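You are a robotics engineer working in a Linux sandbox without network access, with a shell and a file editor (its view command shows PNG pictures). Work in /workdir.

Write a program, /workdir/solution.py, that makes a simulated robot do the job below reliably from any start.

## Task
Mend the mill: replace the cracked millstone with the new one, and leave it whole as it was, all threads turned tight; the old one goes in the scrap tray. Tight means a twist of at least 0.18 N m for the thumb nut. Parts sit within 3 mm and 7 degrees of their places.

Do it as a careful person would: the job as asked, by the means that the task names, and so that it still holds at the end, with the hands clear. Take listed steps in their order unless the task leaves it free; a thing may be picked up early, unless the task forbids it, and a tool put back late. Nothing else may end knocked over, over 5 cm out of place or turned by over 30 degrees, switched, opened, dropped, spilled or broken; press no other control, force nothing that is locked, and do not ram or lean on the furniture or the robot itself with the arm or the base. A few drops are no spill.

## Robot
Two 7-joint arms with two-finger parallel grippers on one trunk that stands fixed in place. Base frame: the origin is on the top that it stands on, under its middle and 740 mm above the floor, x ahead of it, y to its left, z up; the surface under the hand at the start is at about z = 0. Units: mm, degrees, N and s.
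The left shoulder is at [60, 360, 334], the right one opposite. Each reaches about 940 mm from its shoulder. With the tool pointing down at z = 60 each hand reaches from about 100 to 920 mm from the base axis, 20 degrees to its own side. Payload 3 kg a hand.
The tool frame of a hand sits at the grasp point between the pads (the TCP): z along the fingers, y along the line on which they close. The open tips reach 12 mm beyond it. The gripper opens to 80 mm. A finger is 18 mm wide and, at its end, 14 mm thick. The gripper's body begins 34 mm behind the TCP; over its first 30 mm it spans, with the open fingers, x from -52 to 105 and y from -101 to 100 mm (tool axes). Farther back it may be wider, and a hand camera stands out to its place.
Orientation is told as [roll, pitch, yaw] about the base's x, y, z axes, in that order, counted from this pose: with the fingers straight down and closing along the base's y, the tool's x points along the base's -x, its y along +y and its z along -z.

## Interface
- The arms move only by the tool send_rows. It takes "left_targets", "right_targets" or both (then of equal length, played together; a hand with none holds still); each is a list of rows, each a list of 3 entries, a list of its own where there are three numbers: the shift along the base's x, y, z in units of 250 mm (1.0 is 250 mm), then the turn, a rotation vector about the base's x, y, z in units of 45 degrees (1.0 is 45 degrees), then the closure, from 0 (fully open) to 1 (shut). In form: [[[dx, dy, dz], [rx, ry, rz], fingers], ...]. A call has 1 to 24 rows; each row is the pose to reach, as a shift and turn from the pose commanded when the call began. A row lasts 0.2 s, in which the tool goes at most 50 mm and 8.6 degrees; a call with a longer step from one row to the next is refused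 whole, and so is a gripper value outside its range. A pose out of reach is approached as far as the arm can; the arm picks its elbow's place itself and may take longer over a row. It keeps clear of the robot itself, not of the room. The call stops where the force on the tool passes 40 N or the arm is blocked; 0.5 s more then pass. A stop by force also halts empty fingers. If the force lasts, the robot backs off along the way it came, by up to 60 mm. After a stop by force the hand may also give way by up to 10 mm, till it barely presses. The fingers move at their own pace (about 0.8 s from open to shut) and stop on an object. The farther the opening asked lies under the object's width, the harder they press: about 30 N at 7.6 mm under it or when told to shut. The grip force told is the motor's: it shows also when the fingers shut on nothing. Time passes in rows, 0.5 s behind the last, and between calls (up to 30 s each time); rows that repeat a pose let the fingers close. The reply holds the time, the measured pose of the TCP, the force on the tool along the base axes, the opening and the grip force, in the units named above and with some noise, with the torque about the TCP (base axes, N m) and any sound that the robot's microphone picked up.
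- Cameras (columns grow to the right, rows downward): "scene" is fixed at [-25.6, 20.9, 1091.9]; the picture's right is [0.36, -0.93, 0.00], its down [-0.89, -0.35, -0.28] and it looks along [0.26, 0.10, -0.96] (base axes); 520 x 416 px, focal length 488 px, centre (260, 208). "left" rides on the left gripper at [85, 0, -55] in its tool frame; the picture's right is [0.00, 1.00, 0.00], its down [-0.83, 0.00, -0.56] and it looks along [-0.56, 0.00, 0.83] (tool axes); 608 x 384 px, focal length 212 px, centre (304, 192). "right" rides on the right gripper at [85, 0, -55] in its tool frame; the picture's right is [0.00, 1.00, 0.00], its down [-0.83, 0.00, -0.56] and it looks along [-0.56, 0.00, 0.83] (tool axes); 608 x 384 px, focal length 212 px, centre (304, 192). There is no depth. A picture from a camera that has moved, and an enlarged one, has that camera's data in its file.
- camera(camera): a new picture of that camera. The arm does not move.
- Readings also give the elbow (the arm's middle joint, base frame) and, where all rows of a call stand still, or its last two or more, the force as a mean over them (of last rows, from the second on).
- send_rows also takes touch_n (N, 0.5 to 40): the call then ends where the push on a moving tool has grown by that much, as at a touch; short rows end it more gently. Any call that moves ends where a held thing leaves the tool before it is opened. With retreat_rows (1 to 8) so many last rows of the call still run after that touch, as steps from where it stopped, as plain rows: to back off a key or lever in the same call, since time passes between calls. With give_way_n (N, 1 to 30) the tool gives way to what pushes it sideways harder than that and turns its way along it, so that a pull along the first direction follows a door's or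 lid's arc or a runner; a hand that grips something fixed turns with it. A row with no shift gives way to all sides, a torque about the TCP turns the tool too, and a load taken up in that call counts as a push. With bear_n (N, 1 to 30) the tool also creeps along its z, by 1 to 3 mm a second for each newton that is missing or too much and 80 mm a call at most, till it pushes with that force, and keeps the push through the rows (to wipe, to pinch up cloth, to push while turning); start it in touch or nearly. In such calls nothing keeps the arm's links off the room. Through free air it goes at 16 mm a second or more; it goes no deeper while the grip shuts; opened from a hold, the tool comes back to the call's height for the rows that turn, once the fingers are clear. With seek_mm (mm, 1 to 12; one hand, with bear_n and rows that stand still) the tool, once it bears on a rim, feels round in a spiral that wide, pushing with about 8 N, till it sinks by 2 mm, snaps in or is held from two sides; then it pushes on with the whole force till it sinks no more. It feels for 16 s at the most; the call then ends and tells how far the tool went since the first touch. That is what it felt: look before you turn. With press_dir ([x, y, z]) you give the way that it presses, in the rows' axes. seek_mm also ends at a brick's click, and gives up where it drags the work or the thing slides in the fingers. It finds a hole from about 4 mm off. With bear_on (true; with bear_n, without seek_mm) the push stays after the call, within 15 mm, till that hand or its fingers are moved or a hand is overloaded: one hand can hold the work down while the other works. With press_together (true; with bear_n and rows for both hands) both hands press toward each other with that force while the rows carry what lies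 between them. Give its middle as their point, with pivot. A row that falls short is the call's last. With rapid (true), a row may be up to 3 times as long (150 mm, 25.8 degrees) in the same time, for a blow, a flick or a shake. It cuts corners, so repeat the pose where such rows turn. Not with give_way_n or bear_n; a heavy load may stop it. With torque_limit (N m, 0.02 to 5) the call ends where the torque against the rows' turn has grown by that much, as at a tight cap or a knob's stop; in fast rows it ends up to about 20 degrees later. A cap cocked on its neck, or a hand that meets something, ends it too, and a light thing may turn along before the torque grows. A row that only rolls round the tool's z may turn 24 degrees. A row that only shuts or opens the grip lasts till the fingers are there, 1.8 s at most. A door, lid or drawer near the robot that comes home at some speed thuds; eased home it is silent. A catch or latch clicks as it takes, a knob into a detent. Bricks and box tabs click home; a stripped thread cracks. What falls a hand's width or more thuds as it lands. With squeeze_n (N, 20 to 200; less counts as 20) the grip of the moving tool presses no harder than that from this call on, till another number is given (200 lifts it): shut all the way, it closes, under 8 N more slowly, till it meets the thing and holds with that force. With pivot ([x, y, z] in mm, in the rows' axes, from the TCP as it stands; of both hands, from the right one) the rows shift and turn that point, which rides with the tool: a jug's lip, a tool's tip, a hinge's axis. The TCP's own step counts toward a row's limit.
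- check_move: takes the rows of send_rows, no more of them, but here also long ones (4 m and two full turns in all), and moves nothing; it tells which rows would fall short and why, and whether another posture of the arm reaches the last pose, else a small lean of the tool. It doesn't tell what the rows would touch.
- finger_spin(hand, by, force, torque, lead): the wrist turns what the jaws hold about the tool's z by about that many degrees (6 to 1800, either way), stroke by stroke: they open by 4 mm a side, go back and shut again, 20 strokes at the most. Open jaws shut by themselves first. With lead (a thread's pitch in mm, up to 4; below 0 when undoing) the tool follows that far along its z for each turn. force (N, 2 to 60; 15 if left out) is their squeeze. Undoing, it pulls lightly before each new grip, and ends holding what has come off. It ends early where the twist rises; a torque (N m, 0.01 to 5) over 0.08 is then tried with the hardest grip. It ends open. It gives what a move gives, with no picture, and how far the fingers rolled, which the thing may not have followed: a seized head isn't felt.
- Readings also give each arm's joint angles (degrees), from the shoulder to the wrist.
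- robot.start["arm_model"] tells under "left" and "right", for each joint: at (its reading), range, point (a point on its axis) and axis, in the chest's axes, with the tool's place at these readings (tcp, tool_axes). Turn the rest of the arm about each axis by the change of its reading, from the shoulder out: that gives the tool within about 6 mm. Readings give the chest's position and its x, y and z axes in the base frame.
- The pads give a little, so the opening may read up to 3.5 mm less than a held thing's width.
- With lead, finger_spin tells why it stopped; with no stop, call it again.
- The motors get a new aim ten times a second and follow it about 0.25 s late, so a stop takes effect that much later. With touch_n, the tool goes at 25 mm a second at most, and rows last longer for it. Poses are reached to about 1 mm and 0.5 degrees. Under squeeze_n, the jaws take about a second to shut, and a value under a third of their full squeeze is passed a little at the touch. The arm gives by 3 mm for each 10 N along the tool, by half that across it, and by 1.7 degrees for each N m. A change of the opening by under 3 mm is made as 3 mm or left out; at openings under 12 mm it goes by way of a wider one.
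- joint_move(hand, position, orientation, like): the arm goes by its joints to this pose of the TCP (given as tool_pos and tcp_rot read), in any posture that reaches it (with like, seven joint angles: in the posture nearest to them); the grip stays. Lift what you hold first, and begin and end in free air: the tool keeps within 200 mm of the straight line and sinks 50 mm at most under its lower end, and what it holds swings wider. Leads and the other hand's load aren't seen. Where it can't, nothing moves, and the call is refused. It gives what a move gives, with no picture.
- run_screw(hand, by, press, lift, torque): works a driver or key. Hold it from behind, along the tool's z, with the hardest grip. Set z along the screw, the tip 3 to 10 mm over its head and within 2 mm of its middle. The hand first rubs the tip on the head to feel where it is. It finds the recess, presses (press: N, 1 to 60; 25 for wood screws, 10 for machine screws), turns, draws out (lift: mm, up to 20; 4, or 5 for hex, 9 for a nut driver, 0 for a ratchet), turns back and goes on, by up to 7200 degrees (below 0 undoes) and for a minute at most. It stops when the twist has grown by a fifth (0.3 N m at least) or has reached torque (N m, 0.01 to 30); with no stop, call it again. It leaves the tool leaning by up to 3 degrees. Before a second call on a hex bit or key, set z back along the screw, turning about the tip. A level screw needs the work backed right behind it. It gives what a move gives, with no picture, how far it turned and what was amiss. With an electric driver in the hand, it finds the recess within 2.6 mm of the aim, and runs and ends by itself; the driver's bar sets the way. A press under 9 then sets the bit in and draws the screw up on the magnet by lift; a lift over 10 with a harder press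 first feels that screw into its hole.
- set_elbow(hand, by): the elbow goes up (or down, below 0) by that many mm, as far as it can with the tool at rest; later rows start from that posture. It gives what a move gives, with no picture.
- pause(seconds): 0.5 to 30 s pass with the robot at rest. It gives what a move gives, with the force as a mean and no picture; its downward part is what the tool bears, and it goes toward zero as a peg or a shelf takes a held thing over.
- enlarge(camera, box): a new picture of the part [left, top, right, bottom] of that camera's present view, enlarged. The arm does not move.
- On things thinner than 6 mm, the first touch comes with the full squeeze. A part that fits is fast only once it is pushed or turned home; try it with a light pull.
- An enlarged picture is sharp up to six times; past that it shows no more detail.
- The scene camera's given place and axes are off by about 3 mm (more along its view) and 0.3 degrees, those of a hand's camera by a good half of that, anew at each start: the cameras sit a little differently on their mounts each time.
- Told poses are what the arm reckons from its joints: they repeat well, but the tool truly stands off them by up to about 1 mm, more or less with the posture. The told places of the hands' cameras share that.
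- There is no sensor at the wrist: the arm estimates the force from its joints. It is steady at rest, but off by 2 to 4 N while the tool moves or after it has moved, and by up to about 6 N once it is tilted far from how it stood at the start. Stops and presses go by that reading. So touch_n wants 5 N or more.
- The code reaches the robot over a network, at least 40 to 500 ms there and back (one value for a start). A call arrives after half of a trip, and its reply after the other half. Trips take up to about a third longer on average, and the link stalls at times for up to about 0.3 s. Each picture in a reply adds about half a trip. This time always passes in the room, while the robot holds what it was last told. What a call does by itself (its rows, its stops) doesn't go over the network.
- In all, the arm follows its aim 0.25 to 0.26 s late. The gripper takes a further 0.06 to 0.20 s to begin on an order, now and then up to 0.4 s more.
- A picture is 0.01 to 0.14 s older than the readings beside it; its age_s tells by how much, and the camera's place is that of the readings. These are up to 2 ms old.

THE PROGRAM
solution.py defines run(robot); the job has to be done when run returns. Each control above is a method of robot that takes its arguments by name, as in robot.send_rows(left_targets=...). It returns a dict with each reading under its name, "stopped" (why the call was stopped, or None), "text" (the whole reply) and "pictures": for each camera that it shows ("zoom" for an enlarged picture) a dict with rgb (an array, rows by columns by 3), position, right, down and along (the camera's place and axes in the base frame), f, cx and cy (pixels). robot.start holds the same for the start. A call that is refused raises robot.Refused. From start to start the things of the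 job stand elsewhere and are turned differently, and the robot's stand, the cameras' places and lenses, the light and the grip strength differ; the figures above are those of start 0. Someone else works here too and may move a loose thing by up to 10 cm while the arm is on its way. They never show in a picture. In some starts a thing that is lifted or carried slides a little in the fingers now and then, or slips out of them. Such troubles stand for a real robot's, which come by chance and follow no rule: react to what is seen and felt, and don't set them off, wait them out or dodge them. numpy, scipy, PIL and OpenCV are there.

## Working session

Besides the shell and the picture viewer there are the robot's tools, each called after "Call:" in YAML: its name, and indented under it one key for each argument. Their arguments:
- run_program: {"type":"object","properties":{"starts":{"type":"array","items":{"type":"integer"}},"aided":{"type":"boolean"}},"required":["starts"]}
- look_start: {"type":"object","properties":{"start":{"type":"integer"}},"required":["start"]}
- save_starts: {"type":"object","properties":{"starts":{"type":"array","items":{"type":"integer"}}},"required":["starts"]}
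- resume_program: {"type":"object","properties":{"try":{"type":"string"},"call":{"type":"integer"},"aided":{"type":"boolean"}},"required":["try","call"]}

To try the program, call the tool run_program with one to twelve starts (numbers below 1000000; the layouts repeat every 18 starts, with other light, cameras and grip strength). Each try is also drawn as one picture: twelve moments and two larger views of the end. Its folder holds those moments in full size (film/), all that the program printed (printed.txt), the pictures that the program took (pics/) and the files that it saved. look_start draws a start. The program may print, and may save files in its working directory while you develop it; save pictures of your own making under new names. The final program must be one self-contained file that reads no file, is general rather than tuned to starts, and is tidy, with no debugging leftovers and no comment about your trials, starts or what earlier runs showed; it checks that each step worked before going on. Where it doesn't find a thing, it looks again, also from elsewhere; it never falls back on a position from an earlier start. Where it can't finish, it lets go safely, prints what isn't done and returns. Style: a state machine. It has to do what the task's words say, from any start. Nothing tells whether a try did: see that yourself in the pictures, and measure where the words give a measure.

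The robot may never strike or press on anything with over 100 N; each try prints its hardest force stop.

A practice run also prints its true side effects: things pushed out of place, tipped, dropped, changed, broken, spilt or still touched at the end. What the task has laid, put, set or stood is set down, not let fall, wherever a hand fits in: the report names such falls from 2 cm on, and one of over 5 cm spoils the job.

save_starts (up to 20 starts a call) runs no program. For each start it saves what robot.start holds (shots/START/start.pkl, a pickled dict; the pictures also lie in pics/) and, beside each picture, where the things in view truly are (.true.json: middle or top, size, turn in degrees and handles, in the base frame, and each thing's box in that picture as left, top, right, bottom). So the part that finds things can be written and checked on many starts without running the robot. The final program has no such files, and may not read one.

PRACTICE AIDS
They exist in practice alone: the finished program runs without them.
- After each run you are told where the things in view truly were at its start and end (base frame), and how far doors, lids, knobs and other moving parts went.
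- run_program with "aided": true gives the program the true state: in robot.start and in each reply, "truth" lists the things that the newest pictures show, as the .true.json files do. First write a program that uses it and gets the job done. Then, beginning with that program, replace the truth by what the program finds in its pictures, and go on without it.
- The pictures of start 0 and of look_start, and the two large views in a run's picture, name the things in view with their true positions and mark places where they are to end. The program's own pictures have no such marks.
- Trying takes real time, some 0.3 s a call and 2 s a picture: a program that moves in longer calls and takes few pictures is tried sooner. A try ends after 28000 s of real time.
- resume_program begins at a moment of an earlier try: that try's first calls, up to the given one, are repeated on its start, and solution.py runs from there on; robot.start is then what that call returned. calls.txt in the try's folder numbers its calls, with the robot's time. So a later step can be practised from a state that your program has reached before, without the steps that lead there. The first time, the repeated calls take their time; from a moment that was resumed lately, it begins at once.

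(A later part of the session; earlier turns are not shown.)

View /workdir/m0.png

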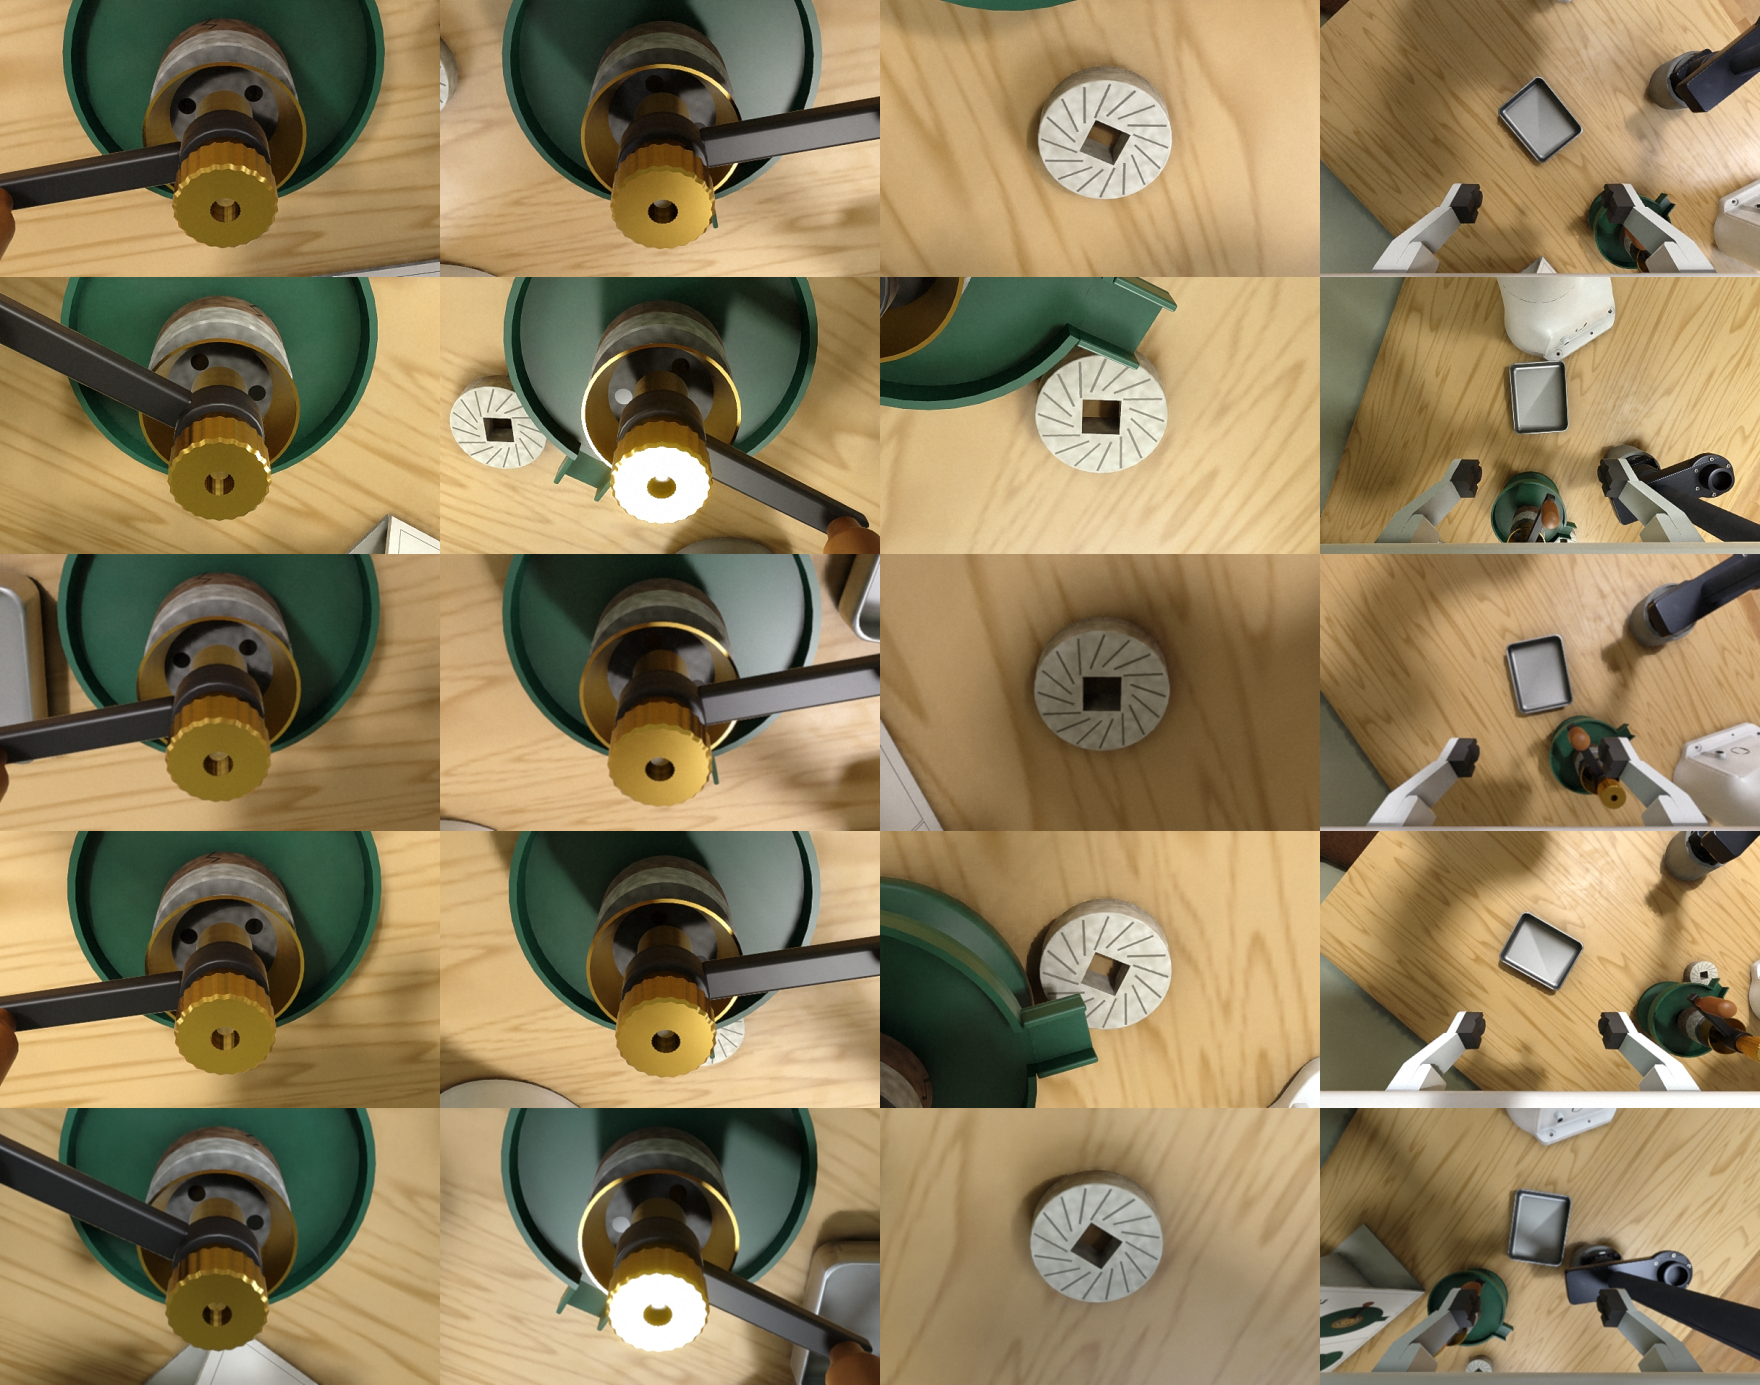

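```bash
cd /workdir; ls; ls dev runs; cat dev/base.py; cat dev/util.py; cat dev/kin.py; cat dev/mont.py
```

```text
dev
m0.png
m1.png
pics
runs
shots
solution.py
start0
tab.py
dev:
base.py
kin.py
mont.py
util.py

runs:
002_start0
003_start0
004_start0
005_start0
006_start0
007_start0
008_start0
009_start0
010_start0
011_start0
012_start1
012_start10
012_start11
012_start13
012_start14
012_start15
012_start16
012_start3
012_start6
012_start8
013_start6
import numpy as np, cv2, math
from scipy.spatial.transform import Rotation as Rot
R0=np.diag([-1.,1.,-1.])
def rpy2R(r): return Rot.from_euler('xyz',r,degrees=True).as_matrix()
class Arm:
    def __init__(s,robot,hand):
        s.r=robot; s.h=hand; s.last=robot.start
        s.p=np.array(robot.start[hand+'_tool_pos'],float); s.R=rpy2R(robot.start[hand+'_tcp_rot']); s.g=0.0
    def upd(s,rep):
        s.last=rep; print(rep['time'],rep[s.h+'_tool_pos'],rep[s.h+'_tcp_rot'],[round(a) for a in rep[s.h+'_joint angles']],rep[s.h+'_width'],rep[s.h+'_contact_force'],*[f'{k}:{v}' for k,v in rep.items() if 'sound' in k or 'heard' in k]); return rep
    def meas(s): return np.array(s.last[s.h+'_tool_pos'],float), rpy2R(s.last[s.h+'_tcp_rot'])
    def go(s,p=None,rpy=None,g=None,step=45,rstep=8,hold=0,**kw):
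        p=s.p if p is None else np.array(p,float); R=s.R if rpy is None else rpy2R(rpy)
        if g is not None: s.g=g
        while True:
            d=p-s.p; rv=Rot.from_matrix(R@s.R.T).as_rotvec(degrees=True)
            n=max(1,math.ceil(np.linalg.norm(d)/step),math.ceil(np.linalg.norm(rv)/rstep))
            m=min(n,24-hold)
            rows=[[list(d*(i/n)/250),list(rv*(i/n)/45),s.g] for i in range(1,m+1)]
            rows+= [rows[-1]]*hold
            rep=s.upd(s.r.send_rows(**{s.h+'_targets':rows},**kw))
            if rep['stopped']:
                print('STOP',rep['stopped'][:90]); s.p,s.R=s.meas(); return rep
            s.p=s.p+d*m/n; s.R=Rot.from_rotvec(rv*m/n,degrees=True).as_matrix()@s.R
            if m==n: return rep
def T(rep,name):
    for t in rep['truth']:
        if t['name']==name: return t
def proj(pic,P):
    d=np.array(P,float)-pic['position']; z=d@pic['along']
    return np.array([pic['cx']+pic['f']*(d@pic['right'])/z, pic['cy']+pic['f']*(d@pic['down'])/z])
def zoom(robot,cam,P,half):
    pic=robot.camera(camera=cam)['pictures'][cam]
    c=proj(pic,P); r=pic['f']*half/((np.array(P)-pic['position'])@pic['along'])
    H,W=pic['rgb'].shape[:2]
    b=[int(max(0,c[0]-r*W/H)),int(max(0,c[1]-r)),int(min(W,c[0]+r*W/H)),int(min(H,c[1]+r))]
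    rep=robot.enlarge(camera=cam,box=b)
    return rep
def brief(rep,h='right'):
    keep=[l for l in rep['text'].split('\n') if not l.startswith(('left','right','chest','time'))]
    print(' | '.join(keep))
def tr(robot,cam='right',names=('thumb nut','mill crank','runner stone','cracked millstone','new millstone','poppy seed mill')):
    rep=robot.camera(camera=cam)
    print('   TRUTH',[(t['name'][:7],t.get('centre'),t['yaw'],t.get('tilt')) for t in rep['truth'] if t['name'] in names])
import json,cv2,numpy as np,glob,sys
sys.path.insert(0,'/workdir/dev')
from mont import mont
def load(f):
    f=f.replace('.png','').replace('.json','')
    d=json.load(open(f+'.json'))
    d={k:(np.array(v,float) if isinstance(v,list) else v) for k,v in d.items()}
    d['rgb']=cv2.imread(f+'.png')[:,:,::-1].copy()
    return d
def proj(pic,P):
    d=np.asarray(P,float)-pic['position']; z=d@pic['along']
    return np.stack([pic['cx']+pic['f']*(d@pic['right'])/z, pic['cy']+pic['f']*(d@pic['down'])/z],-1)
def rect(pic,O,U,V,ur,vr,s=4,grid=10,off=-0.5,gain=1.0):
    u=np.arange(ur[0],ur[1],1/s); v=np.arange(vr[1],vr[0],-1/s)
    P=np.array(O,float)+u[None,:,None]*np.array(U,float)+v[:,None,None]*np.array(V,float)
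    q=(proj(pic,P)+off).astype(np.float32)
    im=cv2.remap(pic['rgb'][:,:,::-1],q[...,0],q[...,1],cv2.INTER_CUBIC)
    if gain!=1: im=(255*(im/255.)**(1/gain)).astype(np.uint8)
    o=im.copy()
    if grid:
        for a in range(int(np.ceil(ur[0]/grid))*grid,ur[1],grid):
            x=int(round((a-ur[0])*s)); cv2.line(o,(x,0),(x,o.shape[0]),(255,255,0),1)
        for a in range(int(np.ceil(vr[0]/grid))*grid,vr[1],grid):
            y=int(round((vr[1]-a)*s)); cv2.line(o,(0,y),(o.shape[1],y),(255,255,0),1)
        o=cv2.addWeighted(o,.3,im,.7,0)
        st=grid if grid*s>=35 else 2*grid
        for a in range(int(np.ceil(ur[0]/st))*st,ur[1],st): cv2.putText(o,str(a),(int((a-ur[0])*s)-8,10),0,.35,(0,0,255),1)
        for a in range(int(np.ceil(vr[0]/st))*st,vr[1],st): cv2.putText(o,str(a),(0,int((vr[1]-a)*s)+4),0,.35,(0,0,255),1)
    return o
import numpy as np,pickle
from scipy.spatial.transform import Rotation as Rot
st=pickle.load(open('/workdir/shots/0/start.pkl','rb'))
R0=np.diag([-1.,1.,-1.])
def toolR(yaw,tilt): return Rot.from_euler('xyz',[0,tilt,yaw],degrees=True).as_matrix()@R0
class Chain:
    def __init__(s,m,chest):
        s.at=np.array(m['at']); s.rng=np.array(m['range']); s.pt=np.array(m['point'])+chest; s.ax=np.array(m['axis']); s.ax/=np.linalg.norm(s.ax,axis=1)[:,None]
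        s.tcp=np.array(m['tcp'])+chest; s.R=Rot.from_matrix(np.array(m['tool_axes']).T).as_matrix()
    def fk(s,q):
        q=np.atleast_2d(q); n=len(q); R=np.tile(np.eye(3),(n,1,1)); t=np.zeros((n,3)); P=[];A=[]
        for j in range(7):
            P.append(R@s.pt[j]+t); A.append(R@s.ax[j])
            Rj=Rot.from_rotvec(np.radians(q[:,j]-s.at[j])[:,None]*s.ax[j]).as_matrix()
            R=R@Rj; t=P[-1]-R@s.pt[j]
        return R@s.tcp+t,R@s.R,np.stack(P,1),np.stack(A,1)
    def ik(s,p,R,q0,it=60):
        q=np.array(np.atleast_2d(q0),float); mid=s.rng.mean(1); half=(s.rng[:,1]-s.rng[:,0])/2
        for k in range(it):
            t,Rt,P,A=s.fk(q)
            e=np.concatenate([(p-t)/300,Rot.from_matrix(R@Rt.transpose(0,2,1)).as_rotvec()],1)
            J=np.concatenate([np.cross(A,t[:,None]-P)/300,A],2).transpose(0,2,1)
            Ji=J.transpose(0,2,1)@np.linalg.inv(J@J.transpose(0,2,1)+2e-3*np.eye(6))
            u=(q-mid)/half; pull=-0.3*u**5*(k<it-10)
            dq=(Ji@e[...,None])[...,0]+pull-(Ji@J@pull[...,None])[...,0]
            dq*=np.minimum(1,0.4/np.maximum(1e-9,np.abs(dq).max(1)))[:,None]
            q=np.clip(q+np.degrees(dq),s.rng[:,0]+2,s.rng[:,1]-2)
        return q,np.linalg.norm(e,axis=1)*300
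CH={h:Chain(st['arm_model'][h],np.array(st['chest position'])) for h in('left','right')}
if __name__=='__main__':
    np.set_printoptions(precision=0,suppress=True,linewidth=150)
    c=CH['right']
    t,R,P,A=c.fk([20.8,21.8,35.5,127.2,-21.3,36.3,-18.7]); print(t,P)
    for p in ([360,100,75],[219,-7,75],[210,200,75],[303,411,16]):
        az=np.degrees(np.arctan2(p[1]+360,p[0]-60)); print(p,az)
        rel=np.arange(-120,211,30.)
        q0=np.array([[az-15,15,20,125,0,45,-r] for r in rel])
        q,e=c.ik(np.array(p,float),np.stack([toolR(az+r,45) for r in rel]),q0)
        for r,a,b,P in zip(rel,q,e,c.fk(q)[2]): print(r,a,round(b,1),P[3],P[5])
import sys,cv2,numpy as np
def mont(files,cols=2,out='m.png',w=None):
    ims=[cv2.imread(f) if isinstance(f,str) else f for f in files]
    if w: ims=[cv2.resize(i,(w,int(i.shape[0]*w/i.shape[1])),interpolation=cv2.INTER_AREA if i.shape[1]>w else cv2.INTER_CUBIC) for i in ims]
    H=max(i.shape[0] for i in ims); W=max(i.shape[1] for i in ims)
    rows=(len(ims)+cols-1)//cols
    o=np.zeros((rows*H,cols*W,3),np.uint8)
    for k,i in enumerate(ims):
        o[k//cols*H:k//cols*H+i.shape[0],k%cols*W:k%cols*W+i.shape[1]]=i
    cv2.imwrite(out,o)
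if __name__=='__main__':
    mont(sys.argv[2:],int(sys.argv[1]))
```

```bash
cd /workdir; cat solution.py; cat tab.py; cat shots/0/pics/000_right.true.json; ls runs/012_start1 runs/012_start1/pics
```

```text
import numpy as np, cv2, math
from scipy.spatial.transform import Rotation as Rot
R0=np.diag([-1.,1.,-1.])
def rpy2R(r): return Rot.from_euler('xyz',r,degrees=True).as_matrix()
class Arm:
    def __init__(s,robot,hand):
        s.r=robot; s.h=hand; s.last=robot.start
        s.p=np.array(robot.start[hand+'_tool_pos'],float); s.R=rpy2R(robot.start[hand+'_tcp_rot']); s.g=0.0
    def upd(s,rep):
        s.last=rep; print(rep['time'],rep[s.h+'_tool_pos'],rep[s.h+'_tcp_rot'],[round(a) for a in rep[s.h+'_joint angles']],rep[s.h+'_width'],rep[s.h+'_contact_force'],*[f'{k}:{v}' for k,v in rep.items() if 'sound' in k or 'heard' in k]); return rep
    def meas(s): return np.array(s.last[s.h+'_tool_pos'],float), rpy2R(s.last[s.h+'_tcp_rot'])
    def go(s,p=None,rpy=None,g=None,step=45,rstep=8,hold=0,**kw):
        p=s.p if p is None else np.array(p,float); R=s.R if rpy is None else rpy2R(rpy)
        if g is not None: s.g=g
        while True:
            d=p-s.p; rv=Rot.from_matrix(R@s.R.T).as_rotvec(degrees=True)
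            n=max(1,math.ceil(np.linalg.norm(d)/step),math.ceil(np.linalg.norm(rv)/rstep))
            m=min(n,24-hold)
            rows=[[list(d*(i/n)/250),list(rv*(i/n)/45),s.g] for i in range(1,m+1)]
            rows+= [rows[-1]]*hold
            rep=s.upd(s.r.send_rows(**{s.h+'_targets':rows},**kw))
            if rep['stopped']:
                print('STOP',rep['stopped'][:90]); s.p,s.R=s.meas(); return rep
            s.p=s.p+d*m/n; s.R=Rot.from_rotvec(rv*m/n,degrees=True).as_matrix()@s.R
            if m==n: return rep
def T(rep,name):
    for t in rep['truth']:
        if t['name']==name: return t
def proj(pic,P):
    d=np.array(P,float)-pic['position']; z=d@pic['along']
    return np.array([pic['cx']+pic['f']*(d@pic['right'])/z, pic['cy']+pic['f']*(d@pic['down'])/z])
def zoom(robot,cam,P,half):
    pic=robot.camera(camera=cam)['pictures'][cam]
    c=proj(pic,P); r=pic['f']*half/((np.array(P)-pic['position'])@pic['along'])
    H,W=pic['rgb'].shape[:2]
    b=[int(max(0,c[0]-r*W/H)),int(max(0,c[1]-r)),int(min(W,c[0]+r*W/H)),int(min(H,c[1]+r))]
    rep=robot.enlarge(camera=cam,box=b)
    return rep
def brief(rep,h='right'):
    keep=[l for l in rep['text'].split('\n') if not l.startswith(('left','right','chest','time'))]
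    print(' | '.join(keep))
def tr(robot,cam='right',names=('thumb nut','mill crank','runner stone','cracked millstone','new millstone','poppy seed mill')):
    rep=robot.camera(camera=cam)
    print('   TRUTH',[(t['name'][:7],t.get('centre'),t['yaw'],t.get('tilt')) for t in rep['truth'] if t['name'] in names])
def run(robot):
    L=Arm(robot,'left'); R=Arm(robot,'right'); Z=np.array([0,0,1.])
    L.go([330,520,520],[0,0,0])
    R.go([210,200,330],[0,0,0]); R.go([210,200,215],[0,0,0])
    def probe(dz,tag):
        rows=[[[0,0,dz/250],[0,0,0],0]]+[[[0,0,dz/250],[0,0,20*i/45],0] for i in range(1,14)]
        rep=robot.check_move(right_targets=rows); print(tag,dz,{k:v for k,v in rep.items() if k not in('truth','pictures','text')},rep['text'][:400] if tag=='a' and dz==0 else '')
    probe(0,'a'); probe(-60,'a')
    for p,y,like in (([260,660,560],56,[-56,-35,0,120,0,95,0]),([60,700,560],90,[-90,-35,0,120,0,95,0]),([330,360,750],0,[0,-45,0,100,0,125,0])):
        rep=robot.joint_move(hand='left',position=p,orientation=[0,0,y],like=like); print(rep['left_joint angles'],rep['left_elbow'],rep['time'])
        probe(0,'b'); probe(-60,'b')
import json,pickle,sys,numpy as np,cv2
for s in range(18):
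    t=json.load(open(f'shots/{s}/pics/000_scene.true.json'))
    d=pickle.load(open(f'shots/{s}/start.pkl','rb'))
    print('--',s,d['left_tool_pos'],d['left_tcp_rot'],d['right_tool_pos'],d['right_tcp_rot'],d['pictures']['scene']['position'],d['pictures']['scene']['f'],d['chest position'])
    for th in t['things']:
        print('   ',th['name'],th.get('centre',th.get('top')),th['size'],th['yaw'],th.get('foot_top_z'))
ims=[cv2.imread(f'shots/{s}/pics/000_scene.png') for s in range(18)]
for k in range(2):
    cv2.imwrite(f'm{k}.png',np.vstack([np.hstack(ims[k*9+i*3:k*9+i*3+3]) for i in range(3)]))
{"time_s": 0.0, "things": [{"name": "new millstone", "centre": [283.0, 387.0, 8.0], "size": [58.0, 58.0, 16.0], "yaw": 24.0, "tilt": 0, "foot_top_z": [0.0, 16.0]}, {"name": "runner stone", "centre": [360.0, 100.0, 107.0], "size": [58.0, 58.0, 53.0], "yaw": -90.0, "tilt": 0, "foot_top_z": [80.0, 133.0]}, {"name": "mill crank", "centre": [360.0, 61.0, 142.0], "size": [108.0, 30.0, 44.0], "yaw": -90.0, "tilt": 0, "foot_top_z": [120.0, 164.0]}, {"name": "thumb nut", "centre": [360.0, 100.0, 145.0], "size": [30.0, 30.0, 22.0], "yaw": -90.0, "tilt": 0, "foot_top_z": [134.0, 156.0]}, {"name": "cracked millstone", "centre": [360.0, 100.0, 72.0], "size": [58.0, 58.0, 16.0], "yaw": -90.0, "tilt": 0, "foot_top_z": [64.0, 80.0]}, {"name": "scrap tray", "top": [243.0, -90.0, 4.0], "size": [134.0, 104.0], "yaw": -70.0}, {"name": "leaflet", "centre": [599.0, 467.0, 133.0], "size": [420.0, 193.0, 265.0], "yaw": -86.0, "tilt": 0, "foot_top_z": [0.0, 265.0], "box": [436, 67, 608, 252]}, {"name": "poppy seed mill", "centre": [348.0, 100.0, 75.0], "size": [142.0, 166.0, 150.0], "yaw": -90.0, "tilt": 0, "foot_top_z": [0.0, 150.0], "box": [372, 0, 435, 10]}]}runs/012_start1:
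calls.txt
film
film.png
log.pkl
pics
printed.txt
solution.py

runs/012_start1/pics:
000_left.json
000_left.png
000_right.json
000_right.png
000_scene.json
000_scene.png
002_left.json
002_left.png
004_right.json
004_right.png
007_right.json
007_right.png
009_right.json
009_right.png
010_zoom.json
010_zoom.png
012_right.json
012_right.png
013_zoom.json
013_zoom.png
016_right.json
016_right.png
017_zoom.json
017_zoom.png
019_right.json
019_right.png
020_zoom.json
020_zoom.png
023_right.json
023_right.png
```

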